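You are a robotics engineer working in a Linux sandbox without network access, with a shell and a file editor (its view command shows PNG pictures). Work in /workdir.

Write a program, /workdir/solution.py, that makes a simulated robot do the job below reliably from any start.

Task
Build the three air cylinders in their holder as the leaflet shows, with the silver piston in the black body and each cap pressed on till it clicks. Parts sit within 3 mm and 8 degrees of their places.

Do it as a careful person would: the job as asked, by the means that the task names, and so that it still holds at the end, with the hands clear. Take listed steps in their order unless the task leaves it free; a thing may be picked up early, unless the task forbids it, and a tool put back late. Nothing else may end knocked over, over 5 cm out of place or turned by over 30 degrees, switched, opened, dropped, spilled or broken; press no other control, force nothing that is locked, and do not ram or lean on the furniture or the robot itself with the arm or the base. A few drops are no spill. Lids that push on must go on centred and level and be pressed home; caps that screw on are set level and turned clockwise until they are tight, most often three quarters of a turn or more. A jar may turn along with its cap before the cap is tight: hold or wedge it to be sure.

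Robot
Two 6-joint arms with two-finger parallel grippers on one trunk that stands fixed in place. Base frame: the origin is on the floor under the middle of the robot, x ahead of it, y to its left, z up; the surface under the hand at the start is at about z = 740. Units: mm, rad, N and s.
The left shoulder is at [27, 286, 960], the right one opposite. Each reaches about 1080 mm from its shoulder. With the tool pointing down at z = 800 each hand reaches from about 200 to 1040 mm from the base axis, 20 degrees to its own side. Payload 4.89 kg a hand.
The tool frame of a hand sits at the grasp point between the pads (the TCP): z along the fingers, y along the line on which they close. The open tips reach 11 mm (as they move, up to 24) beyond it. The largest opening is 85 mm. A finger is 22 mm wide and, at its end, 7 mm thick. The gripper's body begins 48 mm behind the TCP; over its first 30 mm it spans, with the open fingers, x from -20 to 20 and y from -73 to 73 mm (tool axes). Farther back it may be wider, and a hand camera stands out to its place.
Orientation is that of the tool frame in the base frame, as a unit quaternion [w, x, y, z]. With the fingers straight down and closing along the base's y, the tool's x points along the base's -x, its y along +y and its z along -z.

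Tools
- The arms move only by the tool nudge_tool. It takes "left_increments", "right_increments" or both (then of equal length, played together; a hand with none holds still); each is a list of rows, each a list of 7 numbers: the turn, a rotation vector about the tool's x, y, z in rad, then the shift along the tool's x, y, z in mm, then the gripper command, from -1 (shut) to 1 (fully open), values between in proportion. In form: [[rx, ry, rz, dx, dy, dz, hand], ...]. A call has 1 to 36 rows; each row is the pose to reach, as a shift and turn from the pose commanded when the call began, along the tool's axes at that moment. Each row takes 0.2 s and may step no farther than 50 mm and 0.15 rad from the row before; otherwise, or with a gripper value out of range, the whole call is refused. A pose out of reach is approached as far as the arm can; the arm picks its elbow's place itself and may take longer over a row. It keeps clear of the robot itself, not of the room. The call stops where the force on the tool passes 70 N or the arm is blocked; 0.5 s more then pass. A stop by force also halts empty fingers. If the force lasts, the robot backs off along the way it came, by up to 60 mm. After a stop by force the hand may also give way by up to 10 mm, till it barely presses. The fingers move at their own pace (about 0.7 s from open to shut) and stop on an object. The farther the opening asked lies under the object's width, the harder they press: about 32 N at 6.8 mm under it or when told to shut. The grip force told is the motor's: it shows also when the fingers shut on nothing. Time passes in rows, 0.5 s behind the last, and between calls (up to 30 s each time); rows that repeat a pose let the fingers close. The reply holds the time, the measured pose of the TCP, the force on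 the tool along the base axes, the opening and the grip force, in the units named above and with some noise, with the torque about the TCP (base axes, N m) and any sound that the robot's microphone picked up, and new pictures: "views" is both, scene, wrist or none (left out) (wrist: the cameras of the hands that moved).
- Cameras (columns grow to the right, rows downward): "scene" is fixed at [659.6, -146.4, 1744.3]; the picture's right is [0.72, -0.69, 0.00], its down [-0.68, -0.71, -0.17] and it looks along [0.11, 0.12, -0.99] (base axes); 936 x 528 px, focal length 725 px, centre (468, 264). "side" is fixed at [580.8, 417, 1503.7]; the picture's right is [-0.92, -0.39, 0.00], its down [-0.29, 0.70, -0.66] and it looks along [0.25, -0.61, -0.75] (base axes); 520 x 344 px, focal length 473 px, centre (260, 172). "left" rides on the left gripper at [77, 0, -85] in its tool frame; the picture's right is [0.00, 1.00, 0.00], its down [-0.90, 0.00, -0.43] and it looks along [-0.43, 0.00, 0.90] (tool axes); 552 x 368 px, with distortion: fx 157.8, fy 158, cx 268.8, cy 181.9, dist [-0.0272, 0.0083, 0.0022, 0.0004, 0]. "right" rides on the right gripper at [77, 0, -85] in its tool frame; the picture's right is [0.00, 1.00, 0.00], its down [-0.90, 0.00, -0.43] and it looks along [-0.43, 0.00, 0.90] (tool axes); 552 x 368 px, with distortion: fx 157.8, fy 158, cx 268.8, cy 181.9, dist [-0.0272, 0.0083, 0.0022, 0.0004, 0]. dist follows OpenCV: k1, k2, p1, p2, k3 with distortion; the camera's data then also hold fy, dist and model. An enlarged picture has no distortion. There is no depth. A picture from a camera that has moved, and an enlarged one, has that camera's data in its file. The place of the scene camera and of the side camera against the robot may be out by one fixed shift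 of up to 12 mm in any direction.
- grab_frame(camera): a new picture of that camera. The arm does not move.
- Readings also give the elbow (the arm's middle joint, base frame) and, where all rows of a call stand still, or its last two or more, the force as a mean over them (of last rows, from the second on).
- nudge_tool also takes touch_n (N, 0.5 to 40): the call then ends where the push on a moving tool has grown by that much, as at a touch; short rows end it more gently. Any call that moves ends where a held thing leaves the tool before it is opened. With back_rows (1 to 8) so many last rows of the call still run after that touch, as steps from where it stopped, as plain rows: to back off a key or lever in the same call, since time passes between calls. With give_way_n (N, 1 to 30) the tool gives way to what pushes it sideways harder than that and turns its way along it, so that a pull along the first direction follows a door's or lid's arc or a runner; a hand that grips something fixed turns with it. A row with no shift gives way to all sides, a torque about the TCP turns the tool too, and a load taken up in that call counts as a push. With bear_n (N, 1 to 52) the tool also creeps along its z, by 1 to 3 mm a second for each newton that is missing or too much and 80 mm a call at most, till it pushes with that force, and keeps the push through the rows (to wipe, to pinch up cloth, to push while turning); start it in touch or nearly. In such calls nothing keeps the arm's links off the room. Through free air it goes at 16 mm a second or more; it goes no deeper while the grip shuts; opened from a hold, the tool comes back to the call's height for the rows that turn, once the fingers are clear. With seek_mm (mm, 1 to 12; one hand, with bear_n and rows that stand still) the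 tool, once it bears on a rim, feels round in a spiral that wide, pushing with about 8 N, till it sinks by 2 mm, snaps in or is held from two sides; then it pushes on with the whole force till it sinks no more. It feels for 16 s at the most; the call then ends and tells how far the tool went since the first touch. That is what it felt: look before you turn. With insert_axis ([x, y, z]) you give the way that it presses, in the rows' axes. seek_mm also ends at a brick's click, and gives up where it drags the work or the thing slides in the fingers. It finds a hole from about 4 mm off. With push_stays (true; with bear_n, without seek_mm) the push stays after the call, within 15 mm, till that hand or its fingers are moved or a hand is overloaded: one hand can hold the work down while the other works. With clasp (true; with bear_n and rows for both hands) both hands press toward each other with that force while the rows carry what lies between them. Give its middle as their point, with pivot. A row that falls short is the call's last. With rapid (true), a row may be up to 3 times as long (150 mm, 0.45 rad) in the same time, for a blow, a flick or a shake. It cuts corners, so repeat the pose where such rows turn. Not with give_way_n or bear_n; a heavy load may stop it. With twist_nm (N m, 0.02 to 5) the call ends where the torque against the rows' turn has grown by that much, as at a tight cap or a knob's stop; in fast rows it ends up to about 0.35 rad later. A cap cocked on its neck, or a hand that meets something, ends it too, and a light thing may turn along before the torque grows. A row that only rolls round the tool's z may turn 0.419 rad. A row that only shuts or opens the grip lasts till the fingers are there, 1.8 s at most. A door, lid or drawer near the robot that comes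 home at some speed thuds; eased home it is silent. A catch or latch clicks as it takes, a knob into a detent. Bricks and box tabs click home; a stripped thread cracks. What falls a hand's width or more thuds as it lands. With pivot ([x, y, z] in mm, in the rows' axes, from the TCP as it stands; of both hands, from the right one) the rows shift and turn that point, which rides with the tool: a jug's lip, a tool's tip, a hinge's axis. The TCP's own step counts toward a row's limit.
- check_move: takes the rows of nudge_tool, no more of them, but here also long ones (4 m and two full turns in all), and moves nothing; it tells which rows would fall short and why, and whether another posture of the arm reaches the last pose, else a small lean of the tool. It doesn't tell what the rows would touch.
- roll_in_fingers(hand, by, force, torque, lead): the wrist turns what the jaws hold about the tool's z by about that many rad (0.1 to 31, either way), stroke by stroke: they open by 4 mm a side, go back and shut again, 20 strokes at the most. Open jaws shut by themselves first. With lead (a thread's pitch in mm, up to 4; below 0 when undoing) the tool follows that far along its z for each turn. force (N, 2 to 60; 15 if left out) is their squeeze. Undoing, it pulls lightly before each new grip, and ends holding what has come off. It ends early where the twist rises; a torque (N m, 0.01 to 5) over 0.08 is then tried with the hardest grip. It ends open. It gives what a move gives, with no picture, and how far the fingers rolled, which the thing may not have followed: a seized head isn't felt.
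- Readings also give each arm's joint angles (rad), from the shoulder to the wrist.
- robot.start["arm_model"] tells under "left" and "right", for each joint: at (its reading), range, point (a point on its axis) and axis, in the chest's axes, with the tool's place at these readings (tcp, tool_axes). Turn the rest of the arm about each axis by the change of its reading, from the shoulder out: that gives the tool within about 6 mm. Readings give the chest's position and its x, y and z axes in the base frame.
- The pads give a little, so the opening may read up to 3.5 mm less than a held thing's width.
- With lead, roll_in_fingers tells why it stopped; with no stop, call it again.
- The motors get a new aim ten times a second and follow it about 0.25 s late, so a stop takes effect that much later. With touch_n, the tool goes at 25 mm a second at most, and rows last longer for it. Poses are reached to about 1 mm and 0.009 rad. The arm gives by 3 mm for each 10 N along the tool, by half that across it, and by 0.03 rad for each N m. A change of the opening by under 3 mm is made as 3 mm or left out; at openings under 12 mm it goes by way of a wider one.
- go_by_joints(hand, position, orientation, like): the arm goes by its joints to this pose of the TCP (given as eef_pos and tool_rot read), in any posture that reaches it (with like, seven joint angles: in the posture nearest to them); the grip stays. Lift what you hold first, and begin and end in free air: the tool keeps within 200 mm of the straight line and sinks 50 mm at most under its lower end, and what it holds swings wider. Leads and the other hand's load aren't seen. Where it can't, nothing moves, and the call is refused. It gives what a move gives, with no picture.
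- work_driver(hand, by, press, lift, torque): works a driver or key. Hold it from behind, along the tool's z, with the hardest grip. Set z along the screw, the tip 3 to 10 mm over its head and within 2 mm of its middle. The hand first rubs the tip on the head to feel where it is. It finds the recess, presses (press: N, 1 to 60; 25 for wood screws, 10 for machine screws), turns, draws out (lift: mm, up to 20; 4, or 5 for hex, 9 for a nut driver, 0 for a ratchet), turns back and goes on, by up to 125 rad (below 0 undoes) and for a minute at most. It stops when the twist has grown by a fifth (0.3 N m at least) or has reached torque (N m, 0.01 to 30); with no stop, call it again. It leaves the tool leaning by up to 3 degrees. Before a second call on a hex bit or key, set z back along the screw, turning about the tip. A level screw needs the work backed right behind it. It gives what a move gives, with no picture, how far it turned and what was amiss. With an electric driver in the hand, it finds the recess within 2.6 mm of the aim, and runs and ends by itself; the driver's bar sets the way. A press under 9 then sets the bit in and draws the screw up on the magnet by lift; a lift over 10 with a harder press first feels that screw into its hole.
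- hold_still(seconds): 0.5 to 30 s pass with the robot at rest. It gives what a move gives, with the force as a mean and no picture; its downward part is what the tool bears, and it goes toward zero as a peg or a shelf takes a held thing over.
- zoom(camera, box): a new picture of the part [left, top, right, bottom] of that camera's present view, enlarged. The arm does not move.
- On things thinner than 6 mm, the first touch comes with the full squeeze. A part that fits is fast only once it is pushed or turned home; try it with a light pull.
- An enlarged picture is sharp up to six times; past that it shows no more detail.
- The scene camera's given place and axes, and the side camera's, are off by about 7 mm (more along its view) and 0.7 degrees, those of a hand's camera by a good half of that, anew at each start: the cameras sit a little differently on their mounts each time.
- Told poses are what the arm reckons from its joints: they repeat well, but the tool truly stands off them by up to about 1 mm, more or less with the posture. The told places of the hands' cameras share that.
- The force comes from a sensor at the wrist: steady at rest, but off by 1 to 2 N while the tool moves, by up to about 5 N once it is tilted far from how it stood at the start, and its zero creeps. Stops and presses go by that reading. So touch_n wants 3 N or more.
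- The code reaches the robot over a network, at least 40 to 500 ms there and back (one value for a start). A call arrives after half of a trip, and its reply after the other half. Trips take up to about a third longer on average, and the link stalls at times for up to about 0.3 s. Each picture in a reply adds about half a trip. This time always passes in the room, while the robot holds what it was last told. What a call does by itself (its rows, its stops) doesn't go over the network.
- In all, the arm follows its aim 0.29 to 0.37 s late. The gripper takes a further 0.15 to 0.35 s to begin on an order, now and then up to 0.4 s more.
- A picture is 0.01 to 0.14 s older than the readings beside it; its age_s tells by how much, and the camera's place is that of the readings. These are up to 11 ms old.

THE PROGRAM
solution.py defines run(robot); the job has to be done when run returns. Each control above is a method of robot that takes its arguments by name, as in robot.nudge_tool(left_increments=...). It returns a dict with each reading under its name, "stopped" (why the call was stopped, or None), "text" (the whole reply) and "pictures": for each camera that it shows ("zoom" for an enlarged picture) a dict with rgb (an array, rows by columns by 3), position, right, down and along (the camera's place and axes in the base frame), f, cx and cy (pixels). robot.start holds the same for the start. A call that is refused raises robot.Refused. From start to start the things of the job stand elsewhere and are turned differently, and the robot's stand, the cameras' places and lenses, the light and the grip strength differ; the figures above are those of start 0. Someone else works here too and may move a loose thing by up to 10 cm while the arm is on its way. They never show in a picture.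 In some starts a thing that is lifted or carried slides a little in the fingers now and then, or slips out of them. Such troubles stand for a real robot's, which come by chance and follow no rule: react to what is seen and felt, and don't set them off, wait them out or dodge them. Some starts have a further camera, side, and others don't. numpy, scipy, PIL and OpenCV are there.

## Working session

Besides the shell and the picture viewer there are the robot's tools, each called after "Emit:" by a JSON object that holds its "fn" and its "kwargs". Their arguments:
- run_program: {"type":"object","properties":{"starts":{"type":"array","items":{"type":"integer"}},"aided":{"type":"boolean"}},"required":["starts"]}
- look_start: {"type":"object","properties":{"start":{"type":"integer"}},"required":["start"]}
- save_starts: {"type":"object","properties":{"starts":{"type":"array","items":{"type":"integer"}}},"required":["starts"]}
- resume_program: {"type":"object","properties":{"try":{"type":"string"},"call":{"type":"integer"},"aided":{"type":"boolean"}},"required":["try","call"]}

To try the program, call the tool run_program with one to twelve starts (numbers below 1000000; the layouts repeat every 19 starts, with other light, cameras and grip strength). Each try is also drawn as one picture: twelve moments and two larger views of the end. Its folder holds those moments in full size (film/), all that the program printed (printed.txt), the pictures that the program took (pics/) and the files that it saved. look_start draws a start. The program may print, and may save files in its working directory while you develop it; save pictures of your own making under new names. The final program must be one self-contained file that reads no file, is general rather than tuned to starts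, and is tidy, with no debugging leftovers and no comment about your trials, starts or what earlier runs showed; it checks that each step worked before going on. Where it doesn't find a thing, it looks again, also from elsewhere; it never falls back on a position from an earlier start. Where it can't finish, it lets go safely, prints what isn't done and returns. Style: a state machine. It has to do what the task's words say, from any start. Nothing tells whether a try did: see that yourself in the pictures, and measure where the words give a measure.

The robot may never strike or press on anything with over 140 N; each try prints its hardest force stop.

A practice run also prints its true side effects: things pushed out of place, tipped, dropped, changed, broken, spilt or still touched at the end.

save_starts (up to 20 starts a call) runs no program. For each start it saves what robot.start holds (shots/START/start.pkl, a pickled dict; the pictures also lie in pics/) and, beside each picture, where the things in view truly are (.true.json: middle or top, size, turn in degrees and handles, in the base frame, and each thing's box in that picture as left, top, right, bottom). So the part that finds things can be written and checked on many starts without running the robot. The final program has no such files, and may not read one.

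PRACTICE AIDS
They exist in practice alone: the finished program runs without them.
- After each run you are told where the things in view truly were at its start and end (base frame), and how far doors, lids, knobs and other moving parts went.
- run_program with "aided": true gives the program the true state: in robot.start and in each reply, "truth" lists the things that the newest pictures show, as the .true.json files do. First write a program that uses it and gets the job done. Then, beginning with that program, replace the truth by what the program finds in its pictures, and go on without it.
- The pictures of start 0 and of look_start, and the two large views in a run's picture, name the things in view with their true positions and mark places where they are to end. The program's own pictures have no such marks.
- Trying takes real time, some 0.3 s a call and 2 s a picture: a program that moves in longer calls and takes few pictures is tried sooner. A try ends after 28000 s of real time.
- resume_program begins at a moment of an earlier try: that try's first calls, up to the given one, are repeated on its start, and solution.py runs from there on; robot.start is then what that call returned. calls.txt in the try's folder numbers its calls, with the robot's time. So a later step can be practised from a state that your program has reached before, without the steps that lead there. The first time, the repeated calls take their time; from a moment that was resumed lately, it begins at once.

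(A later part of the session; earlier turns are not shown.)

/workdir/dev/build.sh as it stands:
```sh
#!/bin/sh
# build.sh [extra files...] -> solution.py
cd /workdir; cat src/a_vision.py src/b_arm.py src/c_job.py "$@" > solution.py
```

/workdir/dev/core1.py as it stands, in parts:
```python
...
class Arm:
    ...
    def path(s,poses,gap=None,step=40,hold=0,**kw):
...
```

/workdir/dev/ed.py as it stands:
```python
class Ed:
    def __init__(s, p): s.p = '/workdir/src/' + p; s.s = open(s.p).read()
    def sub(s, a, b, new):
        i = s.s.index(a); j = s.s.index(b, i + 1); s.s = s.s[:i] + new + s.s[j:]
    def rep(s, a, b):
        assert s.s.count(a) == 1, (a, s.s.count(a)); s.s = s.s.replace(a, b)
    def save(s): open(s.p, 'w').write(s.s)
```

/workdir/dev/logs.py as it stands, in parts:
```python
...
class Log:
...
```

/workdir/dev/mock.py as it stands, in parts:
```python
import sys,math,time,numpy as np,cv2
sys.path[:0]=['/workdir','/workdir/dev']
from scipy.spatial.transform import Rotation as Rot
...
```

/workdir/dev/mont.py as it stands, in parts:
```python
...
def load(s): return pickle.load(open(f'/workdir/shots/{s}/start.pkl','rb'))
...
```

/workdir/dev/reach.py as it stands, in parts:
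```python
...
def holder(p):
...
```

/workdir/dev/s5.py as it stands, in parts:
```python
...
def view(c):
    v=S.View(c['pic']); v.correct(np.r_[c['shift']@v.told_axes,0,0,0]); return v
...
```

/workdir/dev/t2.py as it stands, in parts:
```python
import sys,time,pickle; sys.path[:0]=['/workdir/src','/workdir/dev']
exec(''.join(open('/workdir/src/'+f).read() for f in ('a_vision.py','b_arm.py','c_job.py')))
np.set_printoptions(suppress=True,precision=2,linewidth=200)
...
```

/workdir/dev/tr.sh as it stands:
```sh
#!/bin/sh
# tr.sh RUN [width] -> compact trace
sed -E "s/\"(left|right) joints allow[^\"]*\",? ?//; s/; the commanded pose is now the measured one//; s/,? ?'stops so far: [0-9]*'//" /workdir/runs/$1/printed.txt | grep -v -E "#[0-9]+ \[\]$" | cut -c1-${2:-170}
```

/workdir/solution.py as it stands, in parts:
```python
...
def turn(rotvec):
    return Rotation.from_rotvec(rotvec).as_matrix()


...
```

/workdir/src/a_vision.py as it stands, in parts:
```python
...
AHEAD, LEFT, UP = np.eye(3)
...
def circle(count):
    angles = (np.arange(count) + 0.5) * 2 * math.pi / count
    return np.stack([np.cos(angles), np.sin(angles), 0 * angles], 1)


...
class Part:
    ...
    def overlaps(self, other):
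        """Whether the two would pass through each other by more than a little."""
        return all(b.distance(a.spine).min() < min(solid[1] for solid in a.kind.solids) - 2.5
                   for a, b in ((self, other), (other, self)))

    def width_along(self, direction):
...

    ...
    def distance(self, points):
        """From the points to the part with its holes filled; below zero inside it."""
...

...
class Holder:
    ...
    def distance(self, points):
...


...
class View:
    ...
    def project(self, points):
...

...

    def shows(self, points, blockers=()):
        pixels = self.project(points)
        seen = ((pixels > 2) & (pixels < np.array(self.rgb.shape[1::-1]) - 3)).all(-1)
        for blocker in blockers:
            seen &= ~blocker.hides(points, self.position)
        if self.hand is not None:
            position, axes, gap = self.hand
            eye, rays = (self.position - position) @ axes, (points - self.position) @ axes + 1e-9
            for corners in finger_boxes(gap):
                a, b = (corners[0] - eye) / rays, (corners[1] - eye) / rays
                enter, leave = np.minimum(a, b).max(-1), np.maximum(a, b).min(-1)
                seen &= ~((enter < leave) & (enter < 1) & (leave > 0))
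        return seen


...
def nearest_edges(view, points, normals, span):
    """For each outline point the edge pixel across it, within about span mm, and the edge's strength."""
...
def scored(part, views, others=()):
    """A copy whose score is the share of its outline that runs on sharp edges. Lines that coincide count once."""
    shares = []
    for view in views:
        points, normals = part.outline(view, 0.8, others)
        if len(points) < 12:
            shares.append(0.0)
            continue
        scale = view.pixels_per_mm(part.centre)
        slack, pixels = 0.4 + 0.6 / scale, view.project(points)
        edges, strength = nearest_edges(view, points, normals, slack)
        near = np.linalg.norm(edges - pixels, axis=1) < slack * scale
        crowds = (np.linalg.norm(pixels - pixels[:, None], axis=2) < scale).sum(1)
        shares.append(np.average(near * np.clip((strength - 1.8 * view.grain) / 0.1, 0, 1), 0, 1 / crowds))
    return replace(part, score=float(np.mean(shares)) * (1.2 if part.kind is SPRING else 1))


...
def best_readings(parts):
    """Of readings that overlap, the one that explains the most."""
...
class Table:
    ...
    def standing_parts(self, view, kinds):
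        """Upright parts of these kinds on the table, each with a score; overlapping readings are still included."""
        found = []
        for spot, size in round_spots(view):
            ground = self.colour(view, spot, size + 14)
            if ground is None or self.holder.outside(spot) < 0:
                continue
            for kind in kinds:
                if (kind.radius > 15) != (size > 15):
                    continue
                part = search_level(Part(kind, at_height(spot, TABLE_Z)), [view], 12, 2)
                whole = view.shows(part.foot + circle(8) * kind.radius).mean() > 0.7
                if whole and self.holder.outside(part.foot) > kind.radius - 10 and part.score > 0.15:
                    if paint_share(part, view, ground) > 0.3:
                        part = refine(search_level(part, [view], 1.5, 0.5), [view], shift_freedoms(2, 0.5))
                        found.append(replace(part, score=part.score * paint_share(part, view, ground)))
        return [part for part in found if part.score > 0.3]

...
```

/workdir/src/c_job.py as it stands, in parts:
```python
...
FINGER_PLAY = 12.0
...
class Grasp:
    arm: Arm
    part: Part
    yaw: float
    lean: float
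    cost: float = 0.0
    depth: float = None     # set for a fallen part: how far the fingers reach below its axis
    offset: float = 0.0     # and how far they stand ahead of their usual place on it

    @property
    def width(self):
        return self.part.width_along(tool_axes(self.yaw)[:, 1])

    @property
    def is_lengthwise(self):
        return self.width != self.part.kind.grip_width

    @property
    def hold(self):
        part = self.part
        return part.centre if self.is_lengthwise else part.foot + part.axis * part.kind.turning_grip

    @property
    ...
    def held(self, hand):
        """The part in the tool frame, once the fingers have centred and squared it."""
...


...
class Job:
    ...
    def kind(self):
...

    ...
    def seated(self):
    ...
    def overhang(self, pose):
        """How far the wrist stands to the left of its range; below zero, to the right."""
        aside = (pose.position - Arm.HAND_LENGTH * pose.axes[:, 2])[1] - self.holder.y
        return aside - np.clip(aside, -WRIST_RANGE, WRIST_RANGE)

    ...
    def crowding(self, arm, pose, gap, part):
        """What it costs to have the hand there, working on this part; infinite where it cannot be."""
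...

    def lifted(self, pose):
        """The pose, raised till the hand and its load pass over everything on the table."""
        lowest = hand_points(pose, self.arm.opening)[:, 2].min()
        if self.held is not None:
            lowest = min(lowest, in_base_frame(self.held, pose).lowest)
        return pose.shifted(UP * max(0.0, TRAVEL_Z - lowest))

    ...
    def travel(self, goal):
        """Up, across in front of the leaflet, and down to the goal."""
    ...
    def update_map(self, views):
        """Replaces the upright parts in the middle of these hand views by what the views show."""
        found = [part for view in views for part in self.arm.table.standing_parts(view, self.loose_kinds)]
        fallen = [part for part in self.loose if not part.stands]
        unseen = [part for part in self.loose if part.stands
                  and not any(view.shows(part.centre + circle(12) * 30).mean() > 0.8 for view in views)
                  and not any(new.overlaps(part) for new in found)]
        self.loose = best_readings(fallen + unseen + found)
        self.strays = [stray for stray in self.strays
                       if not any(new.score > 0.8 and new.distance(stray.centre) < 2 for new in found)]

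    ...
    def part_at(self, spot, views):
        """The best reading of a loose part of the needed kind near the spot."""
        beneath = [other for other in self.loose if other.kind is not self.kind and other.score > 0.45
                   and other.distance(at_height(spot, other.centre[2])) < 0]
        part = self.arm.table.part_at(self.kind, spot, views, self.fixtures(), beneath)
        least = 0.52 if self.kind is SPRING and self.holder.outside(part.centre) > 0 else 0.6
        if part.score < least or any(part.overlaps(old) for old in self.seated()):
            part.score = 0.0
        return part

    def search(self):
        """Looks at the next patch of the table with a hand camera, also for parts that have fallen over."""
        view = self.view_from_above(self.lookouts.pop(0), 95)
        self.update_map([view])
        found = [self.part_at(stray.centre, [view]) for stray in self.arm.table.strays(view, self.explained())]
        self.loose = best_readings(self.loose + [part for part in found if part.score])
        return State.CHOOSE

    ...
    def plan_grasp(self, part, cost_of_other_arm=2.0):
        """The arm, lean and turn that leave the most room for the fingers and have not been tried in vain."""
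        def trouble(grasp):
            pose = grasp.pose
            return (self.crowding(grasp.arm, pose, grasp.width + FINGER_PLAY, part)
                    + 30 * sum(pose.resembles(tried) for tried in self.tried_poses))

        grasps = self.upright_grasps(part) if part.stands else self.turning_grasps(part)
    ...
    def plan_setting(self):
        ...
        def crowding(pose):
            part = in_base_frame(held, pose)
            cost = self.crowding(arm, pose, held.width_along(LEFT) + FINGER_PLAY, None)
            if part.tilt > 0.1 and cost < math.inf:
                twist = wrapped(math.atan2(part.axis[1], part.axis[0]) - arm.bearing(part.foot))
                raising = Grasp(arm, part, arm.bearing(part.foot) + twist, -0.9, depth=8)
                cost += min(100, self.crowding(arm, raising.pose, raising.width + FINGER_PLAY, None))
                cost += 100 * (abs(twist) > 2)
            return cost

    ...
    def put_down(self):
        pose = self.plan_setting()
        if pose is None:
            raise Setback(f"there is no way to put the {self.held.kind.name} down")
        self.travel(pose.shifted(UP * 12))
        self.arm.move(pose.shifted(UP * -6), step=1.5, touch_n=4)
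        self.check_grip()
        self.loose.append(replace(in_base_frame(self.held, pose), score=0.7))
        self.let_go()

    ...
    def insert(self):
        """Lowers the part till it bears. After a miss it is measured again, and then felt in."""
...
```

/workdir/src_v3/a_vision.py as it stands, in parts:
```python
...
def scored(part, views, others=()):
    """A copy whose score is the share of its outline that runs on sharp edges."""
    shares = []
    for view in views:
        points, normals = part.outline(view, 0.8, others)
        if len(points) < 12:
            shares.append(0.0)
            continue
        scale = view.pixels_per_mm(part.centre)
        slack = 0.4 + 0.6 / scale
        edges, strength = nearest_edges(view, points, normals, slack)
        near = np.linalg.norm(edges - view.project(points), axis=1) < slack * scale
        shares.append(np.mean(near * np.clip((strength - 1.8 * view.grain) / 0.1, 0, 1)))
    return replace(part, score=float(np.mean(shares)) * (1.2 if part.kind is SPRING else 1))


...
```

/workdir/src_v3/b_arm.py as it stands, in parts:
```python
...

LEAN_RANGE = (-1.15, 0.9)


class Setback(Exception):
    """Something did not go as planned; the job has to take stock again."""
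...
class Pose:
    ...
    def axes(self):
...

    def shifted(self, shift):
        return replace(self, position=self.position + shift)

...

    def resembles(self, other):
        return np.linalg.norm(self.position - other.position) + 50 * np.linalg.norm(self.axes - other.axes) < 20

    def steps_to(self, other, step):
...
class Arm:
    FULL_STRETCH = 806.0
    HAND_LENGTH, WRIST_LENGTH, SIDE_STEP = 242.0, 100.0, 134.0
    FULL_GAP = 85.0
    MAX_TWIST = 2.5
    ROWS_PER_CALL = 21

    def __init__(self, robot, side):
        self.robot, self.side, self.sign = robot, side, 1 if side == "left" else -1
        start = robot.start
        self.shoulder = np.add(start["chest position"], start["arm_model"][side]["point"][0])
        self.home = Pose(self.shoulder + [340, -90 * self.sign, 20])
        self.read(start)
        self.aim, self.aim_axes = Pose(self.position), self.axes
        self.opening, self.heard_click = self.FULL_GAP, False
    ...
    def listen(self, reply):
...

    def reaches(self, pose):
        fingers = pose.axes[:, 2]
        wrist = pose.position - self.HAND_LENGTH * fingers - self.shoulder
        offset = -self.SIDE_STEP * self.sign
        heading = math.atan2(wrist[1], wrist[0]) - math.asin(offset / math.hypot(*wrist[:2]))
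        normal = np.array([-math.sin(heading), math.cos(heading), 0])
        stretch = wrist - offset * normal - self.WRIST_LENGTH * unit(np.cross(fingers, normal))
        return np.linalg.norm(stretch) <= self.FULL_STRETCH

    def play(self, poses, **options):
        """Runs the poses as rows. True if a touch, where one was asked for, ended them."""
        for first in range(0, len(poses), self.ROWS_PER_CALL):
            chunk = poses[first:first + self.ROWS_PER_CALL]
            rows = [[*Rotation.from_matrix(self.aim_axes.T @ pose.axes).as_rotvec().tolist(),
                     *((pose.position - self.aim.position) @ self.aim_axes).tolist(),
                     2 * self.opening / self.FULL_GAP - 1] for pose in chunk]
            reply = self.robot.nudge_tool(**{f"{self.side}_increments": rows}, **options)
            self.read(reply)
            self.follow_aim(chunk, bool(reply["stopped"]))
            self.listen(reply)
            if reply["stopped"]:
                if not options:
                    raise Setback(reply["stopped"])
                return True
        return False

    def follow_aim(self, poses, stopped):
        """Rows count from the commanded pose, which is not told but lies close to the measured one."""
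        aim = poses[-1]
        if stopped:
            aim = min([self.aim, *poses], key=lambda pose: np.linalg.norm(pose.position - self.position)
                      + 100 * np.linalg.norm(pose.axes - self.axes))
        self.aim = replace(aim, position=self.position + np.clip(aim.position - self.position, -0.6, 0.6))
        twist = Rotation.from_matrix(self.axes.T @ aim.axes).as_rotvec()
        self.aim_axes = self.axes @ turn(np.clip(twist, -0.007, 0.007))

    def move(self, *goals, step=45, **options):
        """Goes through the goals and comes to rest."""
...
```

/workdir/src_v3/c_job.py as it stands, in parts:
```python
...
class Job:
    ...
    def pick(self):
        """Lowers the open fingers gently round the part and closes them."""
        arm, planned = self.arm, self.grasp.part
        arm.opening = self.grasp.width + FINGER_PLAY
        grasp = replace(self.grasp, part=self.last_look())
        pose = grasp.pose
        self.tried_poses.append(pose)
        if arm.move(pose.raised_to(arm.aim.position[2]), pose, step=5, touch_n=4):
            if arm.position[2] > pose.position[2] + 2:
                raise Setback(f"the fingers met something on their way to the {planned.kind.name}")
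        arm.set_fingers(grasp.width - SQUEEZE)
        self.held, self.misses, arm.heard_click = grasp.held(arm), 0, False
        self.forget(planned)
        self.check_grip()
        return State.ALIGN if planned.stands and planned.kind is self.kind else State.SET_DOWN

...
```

```bash
cd /workdir/dev; cat > /tmp/e.py <<'EOF'
import sys; sys.path.insert(0,'/workdir/dev')
from ed import Ed
e=Ed('a_vision.py')
e.rep('''    """A copy whose score is the share of its outline that runs on sharp edges. Lines that coincide count once."""''','''    """A copy whose score is the share of its outline that runs on sharp edges."""''')
e.rep('''        slack, pixels = 0.4 + 0.6 / scale, view.project(points)
        edges, strength = nearest_edges(view, points, normals, slack)
        near = np.linalg.norm(edges - pixels, axis=1) < slack * scale
        crowds = (np.linalg.norm(pixels - pixels[:, None], axis=2) < scale).sum(1)
        shares.append(np.average(near * np.clip((strength - 1.8 * view.grain) / 0.1, 0, 1), 0, 1 / crowds))
''','''        slack = 0.4 + 0.6 / scale
        edges, strength = nearest_edges(view, points, normals, slack)
        near = np.linalg.norm(edges - view.project(points), axis=1) < slack * scale
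        shares.append(np.mean(near * np.clip((strength - 1.8 * view.grain) / 0.1, 0, 1)))
''')
e.rep('''    def shows(self, points, blockers=()):''','''    def coverage(self, point, radius):
        """The share of a level circle round the point that is in sight."""
        return self.shows(point + circle(12) * radius).mean()

    def shows(self, points, blockers=()):''')
e.rep('''                whole = view.shows(part.foot + circle(8) * kind.radius).mean() > 0.7
''','''                whole = view.coverage(part.foot, kind.radius) > 0.7
''')
e.save()
e=Ed('c_job.py')
e.rep('''not any(view.shows(part.centre + circle(12) * 30).mean() > 0.8 for view in views)''','''not any(view.coverage(part.centre, 30) > 0.8 for view in views)''')
e.rep('''        if part.score < least or any(part.overlaps(old) for old in self.seated()):
''','''        blocked = self.leaflet.distance(part.centre) < 0 or any(part.overlaps(old) for old in self.seated())
        if blocked or part.score < least:
''')
e.rep('''        self.loose = best_readings(self.loose + [part for part in found if part.score])
''','''        whole = [part for part in found if part.score and view.coverage(part.centre, part.kind.radius) > 0.9]
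        self.loose = best_readings(self.loose + whole)
''')
e.save()
EOF
python /tmp/e.py; sh build.sh; cat mock.py | head -80; cat wrap.py | head -120
```

```text
import sys,math,time,numpy as np,cv2
sys.path[:0]=['/workdir','/workdir/dev']
from scipy.spatial.transform import Rotation as Rot
from mont import load
from lay import things
import solution as S
UP=np.array([0,0,1.])
NAME={'black cylinder body':'black body','red cylinder body':'red body','silver cylinder body':'silver body','return spring':'spring','blue cylinder cap':'cap','silver piston':'silver piston','black piston':'black piston'}
K={k.name:k for _,k in S.STEPS}
COL={'red':(235,35,20),'black':(28,24,22),'silver':(185,150,125),'wire':(200,185,165),'blue':(55,85,140)}
def solids(k):
    if k is S.RING: return [(20.58,26.98,0,8.2)]
    if 'body' in k.name: b=k.rims[3][0]; return [(16,20,0.3,24.4),(b,16,0.3,20.2),(0,b,0.3,4)]
    if 'piston' in k.name: return [(0,k.radius,0.2,6),(0,5,6,38),(0,4.1,38,40)]
    if k is S.SPRING: return [(6,7.25,.9,15)]
    return [(5.8,19.9,4,14.9),(10,15.8,0,4)]
class Refused(Exception): pass
class Mock:
    is_mock=True; Refused=Refused
    def __init__(s,start,events=(),seed=0):
        s.rng=np.random.default_rng(seed); st=load(start); s.start=dict(st); s.events=list(events); s.time=0; s.picks=0
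        v=S.View(st['pictures']['scene']); h,_=S.find_holder(v,S.WORK_AREA.mean(0),(270,570),2,[0.]); s.leaf=S.find_leaflet(v,h)
        s.parts=[S.Part(K[NAME[t['name']]],S.at_height(t['centre'],740)) for t in things(start) if t['name'] in NAME]
        s.leaf.x+=840-h.x; s.holder=S.Holder(840,h.y,0); s.stack=[[],[],[]]; s.snapped=[]
        for p in s.parts:
            while s.holder.outside(p.foot)<p.kind.radius+1: p.foot[:2]+=S.unit(p.foot-s.holder.centre)[:2]
        s.a={}
        for k in('left','right'):
            q=st[k+'_tool_rot']; R=Rot.from_quat([*q[1:],q[0]]).as_matrix(); p=np.array(st[k+'_eef_pos']); c=S.View(st['pictures'][k])
            s.a[k]=dict(p=p,R=R,cp=p.copy(),gap=85.,held=None,co=(c.position-p)@R,cR=R.T@c.axes,err=np.r_[s.rng.normal(0,3,3),s.rng.normal(0,.005,3)],n=0)
        s.serr=np.r_[s.rng.normal(0,7,3),s.rng.normal(0,.005,3)]
    def render(s,pic,err,hand=None):
        H,W=pic['size']; v=S.View(dict(pic,rgb=np.zeros((8,8,3),np.uint8)),err); o=v.position
        uu,vv=np.meshgrid(np.arange(W),np.arange(H)); D=np.dstack([(uu-pic['cx'])/pic['f'],(vv-pic['cy'])/pic['f'],uu*0+1.])@v.axes.T
        with np.errstate(all='ignore'):
            T=np.where(D[...,2]<0,(740-o[2])/D[...,2],1e5); X=o+D*T[...,None]; img=np.empty((H,W,3),np.float32); img[:]=(140,100,75)
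            img[(X[...,0]>600)&(X[...,1]>s.holder.y-560)]=(140,130,98); img[(X[...,0]>600)&(X[...,1]>s.holder.y+355)]=(235,205,175)
            t=(750-o[2])/D[...,2]; m=(s.holder.outside(o+D*t[...,None])<0)&(t>0); img[m]=(60,62,75); T[m]=t[m]
            e=s.leaf.local(o); d=D@s.leaf.axes; t=-e[0]/d[...,0]; Y=e+d*t[...,None]; m=(t>0)&(t<T)&(abs(Y[...,1])<210)&(Y[...,2]>0)&(Y[...,2]<297); img[m]=(235,200,170); T[m]=t[m]
            for p in s.parts+s.holder.rings():
                if (p.centre-o)@v.axes[:,2]<30: continue
                c=v.project(p.centre); r=45*v.pixels_per_mm(p.centre); x0,x1,y0,y1=[int(np.clip(a,0,n)) for a,n in((c[0]-r,W),(c[0]+r,W),(c[1]-r,H),(c[1]+r,H))]
                if x1<=x0 or y1<=y0: continue
                F=p.frame(o); e=F@(o-p.foot); d=D[y0:y1,x0:x1]@F.T; TT=T[y0:y1,x0:x1]; I=img[y0:y1,x0:x1]; col=np.array(COL[p.kind.paint])
                a=d[...,0]**2+d[...,1]**2; b=d[...,0]*e[0]+d[...,1]*e[1]; c=e[0]**2+e[1]**2
                def put(t,m,sh): m=m&(t>0)&(t<TT); TT[m]=t[m]; I[m]=col*sh
                for ri,ro,z0,z1 in solids(p.kind):
                    for z in(z0,z1): t=(z-e[2])/d[...,2]; q=a*t*t+2*b*t+c; put(t,(q<=ro*ro)&(q>=ri*ri),1.0 if z>5 or ri else .85)
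                    for rr,sg,sh in((ro,-1,.68),(ri,1,.45)):
                        if rr: t=(-b+sg*np.sqrt(b*b-a*(c-rr*rr)))/a; z=e[2]+t*d[...,2]; put(t,(z>=z0)&(z<=z1),sh); p.kind is S.SPRING and put(t-1e-4,(z>=z0)&(z<=z1)&(z%2.4<1.2),sh*1.7)
            if hand:
                e=(o-hand['p'])@hand['R']; d=D@hand['R']; g=hand['gap']/2; tip=S.tip_reach(2*g)
                for lo,hi in (((-11,g,-14),(11,g+7,tip)),((-8,g+7,-40),(8,g+14,tip-8))):
                    for m in(1,-1):
                        a=(np.array(lo)*[1,m,1]-e)/d; b=(np.array(hi)*[1,m,1]-e)/d; t0=np.minimum(a,b).max(-1); mm=(t0<np.maximum(a,b).min(-1))&(t0<T)&(t0>0); img[mm]=(95,85,80) if lo[0]<-9 else (40,35,30); T[mm]=t0[mm]
        img=cv2.GaussianBlur(img,(0,0),.7)+s.rng.normal(0,1.2,img.shape).astype(np.float32)
        return dict(pic,rgb=np.clip(img,0,255).astype(np.uint8))
    def cam(s,c):
        p=dict(s.start['pictures'][c]); p['size']=p['rgb'].shape[:2]
        if c=='scene': return p,s.serr,None
        a=s.a[c]; M=a['R']@a['cR']; p.update(position=a['p']+a['R']@a['co'],right=M[:,0],down=M[:,1],along=M[:,2]); return p,a['err'],a
    def grab_frame(s,camera): return dict(pictures={camera:s.render(*s.cam(camera))},text='',stopped=None)
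    def zoom(s,camera,box):
        p,e,h=s.cam(camera); k=p['size'][1]/(box[2]-box[0]); p.update(f=p['f']*k,cx=(p['cx']-box[0])*k,cy=(p['cy']-box[1])*k,size=(int((box[3]-box[1])*k),p['size'][1]))
        return dict(pictures={'zoom':s.render(p,e,h)},text='',stopped=None)
    def seat_of(s,p,tol):
        for i,r in enumerate(s.holder.rings()):
            if np.linalg.norm((p.foot-r.foot)[:2])<tol: return i
    def lowest(s,p): return p.foot[2] if p.tilt<.02 else p.lowest
    def blocked(s,p):
        i=s.seat_of(p,1.8)
        if i is not None and p.axis[2]>.99: return p.foot[2]<p.kind.release_z
        if s.seat_of(p,12) is not None: return p.foot[2]<p.kind.entry_z
        return s.lowest(p)<739.2
    def lay(s,p,xy,how):
        h=S.turn(UP*s.rng.uniform(0,6.3))@[1,0,0]
        if how=='up': p.axis=UP.copy()
        elif how=='down': p.axis=-UP
        else: p.axis=S.unit(h-UP*((p.kind.radius-5)/32 if 'piston' in p.kind.name else 0))
        p.foot=np.r_[xy,760.]; p.foot[2]+=740-s.lowest(p)


# ---- development logging
import pickle as _pk, time as _tm
np.set_printoptions(suppress=True, precision=2, linewidth=200)
class _Spy:
    def __init__(s, robot):
        s._r = robot; s.start = robot.start; s.Refused = robot.Refused; s.log = [('start', {}, s._slim(robot.start))]; s.t = 0
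    def _slim(s, r):
        r = dict(r)
        r['pictures'] = {c: {k: (cv2.imencode('.png', v)[1] if k == 'rgb' else v) for k, v in p.items()} for c, p in (r.get('pictures') or {}).items()}
        return r
    def __getattr__(s, name):
        def call(**kw):
            r = getattr(s._r, name)(**kw); s.log.append((name, kw, s._slim(r))); s.t = r.get('time', s.t)
            if name == 'nudge_tool':
                ex = [l[:150] for l in r['text'].split('\n') if not l.startswith(('left', 'right', 'chest', 'time')) and 'changed by as much' not in l]
                if ex: print('      #%d' % (len(s.log) - 1), ex)
            return r
        return call
def _short(p): return '%s%s:%.2f' % (p.kind.name[0] + p.kind.name.split()[-1][:2], '' if p.stands else '/%.0f' % np.degrees(p.tilt), p.score)
def _trace(name):
    f = getattr(Job, name)
    def g(s):
        n = len(s.robot.log); step = '%s%d' % (s.kind.name, s.seat) if s.steps else ''
        held = s.held; out = None; s.robot.job = s
        try:
            out = f(s)
        finally:
            info = ''
            if name == 'calibrate': info = [(a.correction[:3].round(1).tolist(), a.table and a.table.holder.centre[:2].round(1).tolist()) for a in s.arms]
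            if name in ('survey', 'search'): info = ' '.join(_short(p) for p in s.loose if p.score > .4) + ' | strays ' + ' '.join(str(p.foot[:2].round()) for p in s.strays)
            if name == 'locate' and s.grasp: info = '%s lean %.2f yaw %.2f cost %.0f %s %s%s -> %s' % (s.arm.side, s.grasp.lean, s.grasp.yaw, s.grasp.cost, s.grasp.part.centre.round(), _short(s.grasp.part), ' LENGTHWISE' * bool(s.grasp.is_lengthwise) + ' off %d' % s.grasp.offset * bool(s.grasp.offset), out and out.name)
            if name == 'pick': info = 'gap %.1f' % s.arm.gap
            if name == 'set_down' and out is not None: info = '%s %s yaw %.2f lean %.2f' % (s.loose[-1].centre.round(), _short(s.loose[-1]), s.arm.aim.yaw, s.arm.aim.lean)
            if name == 'align' and s.held is not None: info = 'slid %s tilt %.1f score %.2f goal %s' % (s.held.centre - held.centre, np.degrees(np.cross(held.axis, s.held.axis)[1]), s.held.score, s.goal - at_height(s.arm.table.holder.ring(s.seat).foot, 0))
            if name in ('insert', 'press'): info = getattr(s, '_last', '')
            if name == 'verify' and step: info = '%s %.2f' % (s._seen.foot[:2].round(1), s._seen.score)
            if name not in ('choose',): print('%5.0f #%d %s %s' % (s.robot.t, n, step, name), info)
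        return out
    setattr(Job, name, g)
_measure = Job.measure_seated
def _spy_measure(s, *a):
    s._seen = _measure(*a); return s._seen
Job.measure_seated = _spy_measure
_is_in = Job.is_in
def _spy_in(s):
    s._last = 'off %s' % (in_base_frame(s.held, s.arm).foot - s.goal); return _is_in(s)
Job.is_in = _spy_in
for _s in State:
    if _s is not State.DONE: _trace(_s.name.lower())
_make = Job
def run(robot):
    spy = _Spy(robot); t0 = _tm.time()
    try:
        _make(spy).run()
    finally:
        print('wall', round(_tm.time() - t0), 'cpu', round(_tm.process_time()))
        if 'is_mock' not in dir(robot): _pk.dump(spy.log, open('log.pkl', 'wb'))
```

```bash
cd /workdir/dev; cat mkresume.py; sh tr.sh 012_start50 130 | sed -n '/silver body2/,$p' | head -9; sed -n 190,200p ../runs/012_start50/calls.txt | cut -c1-100; cat mock0.py; tail -30 mock.py | cut -c1-260
```

```text
"""mkresume.py RUN DONE -> dev/resume.py: lets the program begin in the middle of that run, with DONE steps behind it"""
from logs import *
import solution as S
g=Log(sys.argv[1]).calibrate(S); H=lambda h:[float(h.x),float(h.y),float(h.yaw)]
CAL=dict({k:(c.tolist(),H(h),u.tolist()) for k,(c,h,u) in g.cal.items()},holder=H(g.holder),leaflet=H(g.leaflet),shift=g.shift.tolist()); st=g.L[0][2]
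def plain(x):
    if isinstance(x,dict): return {k:plain(v) for k,v in x.items() if k not in('rgb','text','truth')}
    if isinstance(x,(list,tuple,np.ndarray)): return [plain(v) for v in x]
    return x.item() if isinstance(x,np.generic) else x
open('/workdir/dev/resume.py','w').write('''

_START = %r
_DONE = %d
_CAL = %r
_STEPS = %d
def _make(spy):
    now = spy.start; spy.start = _START
    for p in _START['pictures'].values(): p['rgb'] = np.zeros((368, 552, 3), np.uint8)
    job = Job(spy)
    r = spy.hold_still(seconds=0.5)
    for arm in job.arms:
        arm.read(r); y, z = arm.axes[:, 1], arm.axes[:, 2]; yaw = math.atan2(-y[0], y[1])
        arm.aim = Pose(arm.position, yaw, math.atan2(z @ turn(UP * yaw) @ AHEAD, -z[2])); arm.aim_axes = arm.axes
        arm.opening = min(85, arm.gap)
    for seat, kind in job.steps[:_DONE]: job.stacks[seat].append(kind)
    job.steps = job.steps[_DONE:]
    job.holder, job.leaflet, job.scene_shift = Holder(*_CAL['holder']), Leaflet(*_CAL['leaflet']), np.array(_CAL['shift'])
    for arm in job.arms:
        c, h, u = _CAL[arm.side]; arm.correction = np.array(c); arm.table = Table(np.array(u), Holder(*h), job.leaflet)
    job.arm = max(job.arms, key=lambda arm: np.linalg.norm(arm.position - arm.home.position))
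    job.find_holder = lambda: State.SURVEY
    job.steps = job.steps[:_STEPS]
    return job
''' % (plain(st), int(sys.argv[2]), CAL, int(sys.argv[3])))
  396 #187 silver body2 locate right lean 0.00 yaw 0.30 cost 0 [ 710. -217.  752.] sbo:0.86 -> PICK
  410 #191 silver body2 pick gap 40.0
      INJECT drop of silver body row 7 near [ 840. -230.  843.] lean -0.0
Setback in align: injected
  424 #197 silver body2 recover 
  428 #205 silver body2 survey cca:0.94 cca:0.94 cca:0.80 bpi:0.89 bpi:0.85 spi:0.89 ssp:0.92 ssp:0.89 ssp:0.79 | strays [ 881. -1
  456 #220 silver body2 locate right lean 0.00 yaw 0.47 cost 23 [ 898. -241.  750.] uth:0.00 -> CHOOSE
      truth [([896.0, -237.0, 757.0], 165, -94.0)]
  474 #224 silver body2 locate right lean 0.00 yaw -0.04 cost 23 [ 881. -116.  750.] uth:0.00 -> CHOOSE
190 395.7 s zoom
191 405.6 s nudge_tool
192 405.7 s zoom
193 408.1 s nudge_tool
194 410.2 s nudge_tool
195 412.9 s nudge_tool
196 414.2 s nudge_tool
197 415.5 s nudge_tool
198 416.6 s nudge_tool
199 417.7 s nudge_tool
200 417.8 s zoom
import sys,pickle,json,numpy as np
sys.path.insert(0,'/workdir'); import solution as S
from scipy.spatial.transform import Rotation as Rot
from lay import things
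st=pickle.load(open('/workdir/shots/0/start.pkl','rb'))
L=[l for l in pickle.load(open('/workdir/runs/003_start0/log.pkl','rb')) if l['tag']=='cal']
class R:
    start=st; n=0
    def __init__(s): s.d={k:v for k,v in st.items()}; s.d['truth']=things(0)
    def nudge_tool(s,**kw):
        for k in('left','right'):
            rows=kw.get(k+'_increments')
            if rows:
                assert len(rows)<=36,len(rows)
                q=s.d[k+'_tool_rot']; M=Rot.from_quat([*q[1:],q[0]]); r=rows[-1]
                s.d[k+'_eef_pos']=list(s.d[k+'_eef_pos']+M.apply(r[3:6])); q=(M*Rot.from_rotvec(r[:3])).as_quat(); s.d[k+'_tool_rot']=[q[3],*q[:3]]
        return dict(s.d)
    def hold_still(s,**k): return dict(s.d)
    def grab_frame(s,camera): return dict(s.d)
    def zoom(s,camera,box):
        s.n+=1; return dict(pictures={'zoom':L[[1,2,3,0][s.n%4]]['pic']},truth=s.d['truth'])
S.dump=lambda:0
S.run(R())
                hit=[q.kind.name for q in s.parts if q is not p and q.distance(pts).min()<-1 and 'pist' not in q.kind.name and not any(q in st for st in s.stack)]+['leaflet']*int(s.leaf.distance(pts).min()<0)+['table']*int(pts[:,2].min()<740)
                if hit and abs(want-a['gap'])<9: print('   MOCK: hit',hit,a['p'])
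                if p and want>p.kind.grip_width+1: a['held']=None; s.settle(p)
                if not a['held']:
                    if want<a['gap']-3:
                        for q in s.parts:
                            f=(q.foot-a['p'])@a['R']; x=q.axis@a['R']; ax=f+np.linspace(0,q.kind.height,20)[:,None]*x
                            if ((abs(ax[:,0])<11)&(abs(ax[:,1])<a['gap']/2)&(ax[:,2]<S.tip_reach(want))&(ax[:,2]>-14)).any() and want<q.kind.grip_width:
                                f[1]=0; x[1]=0; a['held']=q,f,S.unit(x); a['gap']=q.kind.grip_width-.4; s.picks+=1; a['n']=0; carry()
                                for st in s.stack:
                                    if q in st: st.remove(q)
                    if not a['held']: a['gap']=want
                a['n']+=1
                for ev in list(s.events):
                    if ev[1]!=s.picks: continue
                    if ev[0]=='move' and not a['held'] and a['p'][2]<ev[2]:
                        q=min([q for q in s.parts if q.foot[2]<741],key=lambda q:np.linalg.norm(q.foot-a['p']))
                        if np.linalg.norm((q.foot-a['p'])[:2])<30: s.lay(q,s.free(q.foot[:2]),'up'); print('   MOCK: moved',q.kind.name); s.events.remove(ev)
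                    elif ev[0]=='slide' and a['held'] and a['n']==6:
                        q,f,x=a['held']; n=S.Part(q.kind,f,x).moved(np.array([ev[2][0],0,ev[2][1]]),S.turn([0,ev[2][2],0])); a['held']=q,n.foot,n.axis; s.events.remove(ev); print('   MOCK: slid')
                    elif ev[0]=='drop' and a['held'] and a['n']==5:
                        q=a['held'][0]; a['held']=None; a['gap']=want; s.lay(q,s.free(q.foot[:2]),ev[2]); s.events.remove(ev); stop='the thing left the tool'; print('   MOCK: fell',q.kind.name,q.foot,q.axis)
                if stop: break
            if bear_n and bear_n>20 and a['held'] and not s.blocked(a['held'][0]) and a['held'][0].foot[2]<775: text.append('heard: snap'); s.snapped.append(1)
        s.time+=.7; r=dict(stopped=stop,text='\n'.join(text+['stopped: '+stop]*(stop not in(None,'touch')) if stop else text) or 'time',time=s.time,pictures={})
        for k,a in s.a.items(): q=Rot.from_matrix(a['R']).as_quat().round(3); r.update({k+'_eef_pos':a['p'].tolist(),k+'_tool_rot':[q[3],*q[:3]],k+'_finger_gap':a['gap'],k+'_contact_force':[0,0,0],k+'_grip_force':0})
        return r
if __name__=='__main__':
    m=Mock(int(sys.argv[1]),eval(sys.argv[2]) if len(sys.argv)>2 else ()); S.run(m)
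    print('RESULT',[[p.kind.name for p in st] for st in m.stack],len(m.snapped))
```

```bash
cd /workdir/dev; python mkresume.py 012_start50 2 1; sh build.sh dev/wrap.py dev/resume.py; python -c "import sys; sys.path.insert(0,'/workdir'); import solution"
```

```text
(no output)
```

Emit:
{"fn": "resume_program", "kwargs": {"try": "012_start50", "call": 199, "aided": true}}

```text
start 50: the program ran to its end; ended at 504 s after 58 calls; force stops 0; side effects: cyl body is still touched; picture: runs/013_start50/film.png
truly, at the start (base frame, mm): red cylinder body middle [899.0, -124.0, 752.0], turned 148.0 degrees; black piston middle [681.0, 125.0, 760.0], turned -90.0 degrees; return spring middle [668.0, -76.0, 748.0], turned 104.0 degrees; black cylinder body middle [921.0, -22.0, 752.0], turned -177.0 degrees; silver piston middle [743.0, -101.0, 760.0], turned -48.0 degrees; return spring middle [764.0, -336.0, 748.0], turned 111.0 degrees; silver cylinder body middle [710.0, -217.0, 752.0], turned -98.0 degrees; black piston middle [943.0, -374.0, 760.0], turned -81.0 degrees; return spring middle [787.0, -256.0, 748.0], turned -10.0 degrees; blue cylinder cap middle [667.0, -9.0, 747.0], turned 11.0 degrees; blue cylinder cap middle [913.0, -454.0, 747.0], turned -44.0 degrees; blue cylinder cap middle [686.0, -299.0, 747.0], turned 118.0 degrees
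truly, at the end (base frame, mm): red cylinder body middle [840.0, -90.0, 763.0], turned 156.0 degrees; black piston middle [681.0, 125.0, 760.0], turned -90.0 degrees; return spring middle [668.0, -76.0, 748.0], turned 104.0 degrees; black cylinder body middle [840.0, -160.0, 763.0], turned -179.0 degrees; silver piston middle [743.0, -101.0, 760.0], turned -48.0 degrees; return spring middle [764.0, -336.0, 748.0], turned 111.0 degrees; silver cylinder body middle [656.0, -206.0, 824.0], turned 155.0 degrees; black piston middle [943.0, -374.0, 760.0], turned -81.0 degrees; return spring middle [787.0, -256.0, 748.0], turned -10.0 degrees; blue cylinder cap middle [667.0, -9.0, 747.0], turned 11.0 degrees; blue cylinder cap middle [913.0, -454.0, 747.0], turned -44.0 degrees; blue cylinder cap middle [686.0, -299.0, 747.0], turned 118.0 degrees; leaflet middle [1072.0, -179.0, 873.0], turned -90.0 degrees
  422 #2 silver body2 survey  | strays 
  436 #17 silver body2 search sbo/165:0.91 | strays 
  448 #19 silver body2 locate right lean 0.60 yaw 0.01 cost 52 [ 896. -237.  757.] sbo/165:0.94 -> PICK
  464 #23 silver body2 pick gap 39.7
  474 #27 silver body2 set_down [ 670. -250.  760.] sbo/90:0.70 yaw -0.93 lean -0.71
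  485 #31 silver body2 locate left lean 0.60 yaw -0.93 cost 16 [ 674. -249.  760.] sbo/91:0.81 -> PICK
  496 #36 silver body2 pick gap 39.0
  500 #40 silver body2 set_down 
Setback in set_down: row 1 steps farther than a row can; nothing moved
  500 #41 silver body2 recover 
Setback in recover: row 1 steps farther than a row can; nothing moved
  500 #41 silver body2 recover 
Setback in recover: row 1 steps farther than a row can; nothing moved
  500 #41 silver body2 recover 
Setback in recover: row 1 steps farther than a row can; nothing moved
  500 #41 silver body2 recover 
Setback in recover: row 1 steps farther than a row can; nothing moved
  500 #41 silver body2 recover 
Setback in recover: row 1 steps farther than a row can; nothing moved
  500 #41 silver body2 recover 
Setback in recover: row 1 steps farther than a row can; nothing moved
  500 #41 silver body2 recover 
Setback in recover: row 1 steps farther than a row can; nothing moved
  500 #41 silver body2 recover 
Setback in recover: row 1 steps farther than a row can; nothing moved
  500 #41 silver body2 recover 
Setback in recover: row 1 steps farther than a row can; nothing moved
  500 #41 silver body2 recover 
Setback in recover: row 1 steps farther than a row can; nothing moved
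  500 #41 silver body2 recover 
Setback in recover: row 1 steps farther than a row can; nothing moved
  500 #41 silver body2 recover 
Setback in recover: row 1 steps farther than a row can; nothing moved
  500 #41 silver body2 recover 
Setback in recover: row 1 steps farther than a row can; nothing moved
  500 #41 silver body2 recover 
Setback in recover: row 1 steps farther than a row can; nothing moved
  500 #41 silver body2 recover 
Setback in recover: row 1 steps farther than a row can; nothing moved
  500 #41 silver body2 recover 
Setback in recover: row 1 steps farther than a row can; nothing moved
  500 #41 silver body2 finish 
Setback in finish: row 1 steps farther than a row can; nothing moved
Not done: silver body of the right cylinder.
wall 249 cpu 32
```

```bash
cd /workdir/dev; cat > q7.py <<'EOF'
from logs import *
np.set_printoptions(suppress=True,precision=3,linewidth=200)
g=Log('013_start50')
for k in range(36,len(g.L)):
    n,kw,r=g.L[k]
    if n!='nudge_tool': print(k,n); continue
    key=[x for x in kw if 'incr' in x][0]; rows=np.array(kw[key]); s=key.split('_')[0]
    print(k,s,len(rows),{a:b for a,b in kw.items() if a!=key},'first',rows[0],'last',rows[-1]); 
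    q=r[s+'_tool_rot']; R=Rot.from_quat([*q[1:],q[0]]).as_matrix(); y,z=R[:,1],R[:,2]
    print('   ->',r[s+'_eef_pos'],'yaw %.3f'%np.arctan2(-y[0],y[1]),'y',y,'z',z,r['stopped'],r[s+'_joint angles'],[l[:200] for l in r['text'].split('\n') if not l.startswith(('left','right','chest','time'))])
EOF
python q7.py; tail -22 ../runs/013_start50/calls.txt | cut -c1-150 | head -8
```

```text
36 left 8 {} first [ 0.    -0.     0.     0.     0.     0.     0.224] last [ 0.028 -0.6    0.091  6.731 53.575 31.235  0.224]
   -> [667.7, -240.2, 814.3] yaw -0.929 y [0.801 0.599 0.001] z [ 0.34  -0.452 -0.825] None [0.632, 0.983, 0.0, 1.237, 2.8, 1.407, -0.248] []
37 zoom
38 left 10 {'touch_n': 4} first [-0.     0.     0.     0.019 -0.001 -0.013  0.224] last [-0.     0.     0.    21.198 -0.001 30.943  0.224]
   -> [667.7, -240.2, 776.8] yaw -0.927 y [0.8   0.6   0.001] z [ 0.34  -0.452 -0.825] None [0.632, 1.04, 0.0, 1.232, 2.852, 1.407, -0.248] []
39 left 1 {} first [-0.     0.     0.     0.     0.     0.    -0.247] last [-0.     0.     0.     0.     0.     0.    -0.247]
   -> [667.7, -240.2, 776.9] yaw -0.929 y [0.801 0.599 0.001] z [ 0.34  -0.452 -0.825] None [0.632, 1.04, 0.0, 1.232, 2.852, 1.407, -0.248] []
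40 left 21 {} first [ -0.      0.      0.    -12.966   0.    -18.952  -0.247] last [ -0.318   1.267   1.591  -3.555  -2.411 -28.903  -0.247]
   -> [646.2, -218.6, 836.6] yaw -2.243 y [ 0.783 -0.623 -0.002] z [ 0.455  0.573 -0.682] None [0.873, 1.34, 0.0, 0.316, 1.443, 2.368, -1.279] []
218 446.1 s nudge_tool
219 446.2 s zoom
220 448.2 s nudge_tool
221 448.3 s zoom
222 459.3 s nudge_tool
223 459.4 s zoom
224 462.3 s nudge_tool
225 463.6 s nudge_tool
```

```bash
cd /workdir/dev; cat >> q7.py <<'EOF'
import solution as S
r0=g.L[39][2]; q=r0['left_tool_rot']; R0=Rot.from_quat([*q[1:],q[0]]).as_matrix(); p0=np.array(r0['left_eef_pos'])
class Rb: start=g.L[0][2]
for row in np.array(g.L[40][1]['left_increments'])[::2]:
    R=R0@S.turn(row[:3]); p=p0+R0@row[3:6]; y,z=R[:,1],R[:,2]; yaw=np.arctan2(-y[0],y[1]); print(p,'yaw %.2f lean %.2f'%(yaw,np.arctan2(z@[np.cos(yaw),np.sin(yaw),0],-z[2])))
print(g.L[40][2]['text'][:900]); print(g.L[39][2]['time'])
st=pickle.load(open('/workdir/shots/0/start.pkl','rb')); print(st['arm_model']['left']['range'])
EOF
python q7.py | tail -32
```

```text
[ 666.4  -239.11  848.84] yaw -1.10 lean 0.41
[ 665.23 -238.01  851.03] yaw -1.28 lean 0.23
[ 664.06 -236.92  851.73] yaw -1.45 lean 0.04
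[ 652.1  -224.02  850.91] yaw -1.63 lean -0.15
[ 637.45 -208.16  848.59] yaw -1.80 lean -0.34
[ 633.59 -204.11  844.9 ] yaw -1.98 lean -0.53
[ 637.82 -208.92  839.94] yaw -2.15 lean -0.71
[ 652.85 -225.56  833.91] yaw -2.32 lean -0.90
[ 657.71 -230.92  802.74] yaw -2.41 lean -1.00
time: 500.5
left_eef_pos: [646.2, -218.6, 836.6]
left_tool_rot: [-0.174, 0.826, 0.398, 0.359]
left_contact_force: [-1.3, 1.5, -1.4]
left_wrist_torque: [-0.14, -0.17, -0.14]
left_finger_gap: 39.0
left_grip_force: 34.8
left_joint angles: [0.873, 1.34, 0.0, 0.316, 1.443, 2.368, -1.279]
left_elbow: [320.1, 98.0, 1057.0]
left hand out of reach, approached as far as the arm can: row 19 (row 19: the arm would meet the other arm; short by 10.0 mm and 0.105 rad)
right_eef_pos: [399.9, -328.3, 980.2]
right_tool_rot: [0.001, 0.002, 1.0, -0.002]
right_contact_force: [0.0, 0.1, 0.4]
right_wrist_torque: [-0.02, -0.01, 0.02]
right_finger_gap: 51.8
right_grip_force: 0.1
right_joint angles: [-0.124, -0.339, 0.0, 2.271, 1.934, 1.574, -0.12]
right_elbow: [-79.1, -396.0, 1361.0]
left joints allow a turn about the tool's z of: [1.745, -4.189]
chest position: [0.1, 0.1, 960.1]
chest axes: [[1.0, 0.0, 0.0], [0
495.7
[[-2.96706, 2.96706], [-1.65806, 1.95477], [0.0, 0.0], [0.03491, 2.86234], [-1.15192, 4.76475], [-2.96706, 2.96706], [-3.05433, 3.05433]]
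```

```bash
cd /workdir/runs; grep -h -o "out of reach.*" 00[5-9]*/printed.txt 01*/printed.txt | cut -c1-170 | sort | uniq -c | sort -rn | head; cd ../dev; cat > q8.py <<'EOF'
from logs import *
import glob,os
for d in sorted(glob.glob('/workdir/runs/0*/log.pkl')):
    run=d.split('/')[-2]
    if run<'007': continue
    L=pickle.load(open(d,'rb')); n=0
    for k,(name,kw,r) in enumerate(L):
        if name=='nudge_tool':
            for l in r['text'].split('\n'):
                if 'reach' in l or 'short' in l: print(run,k,len([v for a,v in kw.items() if 'incr' in a][0]),l[:200])
    st=L[0][2]
    if 'arm_model' in st: print(run,np.round(np.add(st['chest position'],st['arm_model']['left']['point'][0])).tolist(),end=' ')
EOF
python q8.py | fold -w 230
```

```text
      3 out of reach
007_start30 [60.0, 420.0, 960.0] 007_start31 [60.0, 420.0, 960.0] 007_start32 [60.0, 420.0, 960.0] 007_start33 [60.0, 420.0, 960.0] 007_start34 [60.0, 420.0, 960.0] 007_start35 [60.0, 420.0, 960.0] 008_start30 [60.0, 420.0, 960.0]
 008_start31 [60.0, 420.0, 960.0] 008_start34 [60.0, 420.0, 960.0] 009_start40 [60.0, 420.0, 960.0] 009_start41 [60.0, 420.0, 960.0] 009_start42 [60.0, 420.0, 960.0] 009_start43 [60.0, 420.0, 960.0] 009_start44 [60.0, 420.0, 960.0
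] 009_start45 [60.0, 420.0, 960.0] 009_start46 [60.0, 420.0, 960.0] 009_start47 [60.0, 420.0, 960.0] 010_start41 [60.0, 420.0, 960.0] 011_start41 [60.0, 420.0, 960.0] 012_start50 [60.0, 420.0, 960.0] 012_start53 [60.0, 420.0, 960.
0] 012_start55 [60.0, 420.0, 960.0] 013_start50 40 21 left hand out of reach, approached as far as the arm can: row 19 (row 19: the arm would meet the other arm; short by 10.0 mm and 0.105 rad)
013_start50 [60.0, 420.0, 960.0] 
```

```bash
cd /workdir/dev; cat > /tmp/e.py <<'EOF'
import sys; sys.path.insert(0,'/workdir/dev')
from ed import Ed
e=Ed('b_arm.py')
e.rep('''    def resembles(self, other):
        return np.linalg.norm(self.position - other.position) + 50 * np.linalg.norm(self.axes - other.axes) < 20
''','''    def deviation(self, other):
        """How far the points of a hand stand apart in the two poses, roughly."""
        return np.linalg.norm(self.position - other.position) + 70 * np.linalg.norm(self.axes - other.axes)
''')
e.rep('''    MAX_TWIST = 2.5
''','''    MAX_TWIST = 2.5
    ROOM_FOR_OTHER_HAND = 220.0
''')
e.rep('''        fingers = pose.axes[:, 2]
        wrist = pose.position - self.HAND_LENGTH * fingers - self.shoulder
''','''        """Whether the arm is long enough and its wrist stays clear of the other hand at home."""
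        fingers, wrist = pose.axes[:, 2], self.wrist(pose) - self.shoulder
        if np.linalg.norm((self.wrist(pose) - self.home.position * [1, -1, 1])[:2]) < self.ROOM_FOR_OTHER_HAND:
            return False
''')
e.rep('''    def reaches(self, pose):
''','''    def reaches(self, pose):
''')
e.s=e.s.replace('self.wrist(pose)','pose.wrist')
e.rep('''    HAND_LENGTH, WRIST_LENGTH, SIDE_STEP = 242.0, 100.0, 134.0''','''    WRIST_LENGTH, SIDE_STEP = 100.0, 134.0''')
e.rep('''LEAN_RANGE = (-1.15, 0.9)
''','''HAND_LENGTH = 242.0
LEAN_RANGE = (-1.15, 0.9)
''')
e.rep('''    def shifted(self, shift):
''','''    @property
    def wrist(self):
        return self.position - HAND_LENGTH * self.axes[:, 2]

    def shifted(self, shift):
''')
e.sub('''            self.follow_aim(chunk, bool(reply["stopped"]))''','''        self.aim = replace(aim,''','''            self.listen(reply)
            if not reply["stopped"] and chunk[-1].deviation(self) < 12:
                self.follow_aim(chunk[-1])
                continue
            self.follow_aim(min([self.aim, *chunk], key=lambda pose: pose.deviation(self)))
            if not options:
                raise Setback(reply["stopped"] or f"the {self.side} hand fell short of its goal")
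            return True
        return False

    def follow_aim(self, aim):
        """Rows count from the commanded pose, which is not told but lies close to the measured one."""
''')
e.save()
e=Ed('c_job.py')
e.rep('''        aside = (pose.position - Arm.HAND_LENGTH * pose.axes[:, 2])[1] - self.holder.y''','''        aside = pose.wrist[1] - self.holder.y''')
e.rep('''        def trouble(grasp):
            pose = grasp.pose
            return (self.crowding(grasp.arm, pose, grasp.width + FINGER_PLAY, part)
                    + 30 * sum(pose.resembles(tried) for tried in self.tried_poses))
''','''        def trouble(grasp):
            return self.crowding(grasp.arm, grasp.pose, grasp.width + FINGER_PLAY, part) + self.retries(grasp.pose)
''')
e.rep('''    def lifted(self, pose):''','''    def retries(self, pose):
        """What it costs to go where the hand has already been in this step."""
        return 30 * sum(pose.deviation(tried) < 25 for tried in self.tried_poses)

    def lifted(self, pose):''')
e.rep('''            cost = self.crowding(arm, pose, held.width_along(LEFT) + FINGER_PLAY, None)
''','''            cost = self.crowding(arm, pose, held.width_along(LEFT) + FINGER_PLAY, None) + self.retries(pose)
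''')
e.rep('''        self.travel(pose.shifted(UP * 12))
        self.arm.move(pose.shifted(UP * -6)''','''        self.tried_poses.append(pose)
        self.travel(pose.shifted(UP * 12))
        self.arm.move(pose.shifted(UP * -6)''')
e.save()
EOF
python /tmp/e.py; sed -n '/def reaches/,/def move/p' ../src/b_arm.py; grep -n "HAND_LENGTH\|resembles" ../src/*.py *.py | cut -c1-140
```

```text
    def reaches(self, pose):
        """Whether the arm is long enough and its wrist stays clear of the other hand at home."""
        fingers, wrist = pose.axes[:, 2], pose.wrist - self.shoulder
        if np.linalg.norm((pose.wrist - self.home.position * [1, -1, 1])[:2]) < self.ROOM_FOR_OTHER_HAND:
            return False
        offset = -self.SIDE_STEP * self.sign
        heading = math.atan2(wrist[1], wrist[0]) - math.asin(offset / math.hypot(*wrist[:2]))
        normal = np.array([-math.sin(heading), math.cos(heading), 0])
        stretch = wrist - offset * normal - self.WRIST_LENGTH * unit(np.cross(fingers, normal))
        return np.linalg.norm(stretch) <= self.FULL_STRETCH

    def play(self, poses, **options):
        """Runs the poses as rows. True if a touch, where one was asked for, ended them."""
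        for first in range(0, len(poses), self.ROWS_PER_CALL):
            chunk = poses[first:first + self.ROWS_PER_CALL]
            rows = [[*Rotation.from_matrix(self.aim_axes.T @ pose.axes).as_rotvec().tolist(),
                     *((pose.position - self.aim.position) @ self.aim_axes).tolist(),
                     2 * self.opening / self.FULL_GAP - 1] for pose in chunk]
            reply = self.robot.nudge_tool(**{f"{self.side}_increments": rows}, **options)
            self.read(reply)
            self.listen(reply)
            if not reply["stopped"] and chunk[-1].deviation(self) < 12:
                self.follow_aim(chunk[-1])
                continue
            self.follow_aim(min([self.aim, *chunk], key=lambda pose: pose.deviation(self)))
            if not options:
                raise Setback(reply["stopped"] or f"the {self.side} hand fell short of its goal")
            return True
        return False

    def follow_aim(self, aim):
        """Rows count from the commanded pose, which is not told but lies close to the measured one."""
        self.aim = replace(aim, position=self.position + np.clip(aim.position - self.position, -0.6, 0.6))
        twist = Rotation.from_matrix(self.axes.T @ aim.axes).as_rotvec()
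        self.aim_axes = self.axes @ turn(np.clip(twist, -0.007, 0.007))

    def move(self, *goals, step=45, **options):
../src/b_arm.py:59:HAND_LENGTH = 242.0
../src/b_arm.py:79:        return self.position - HAND_LENGTH * self.axes[:, 2]
```

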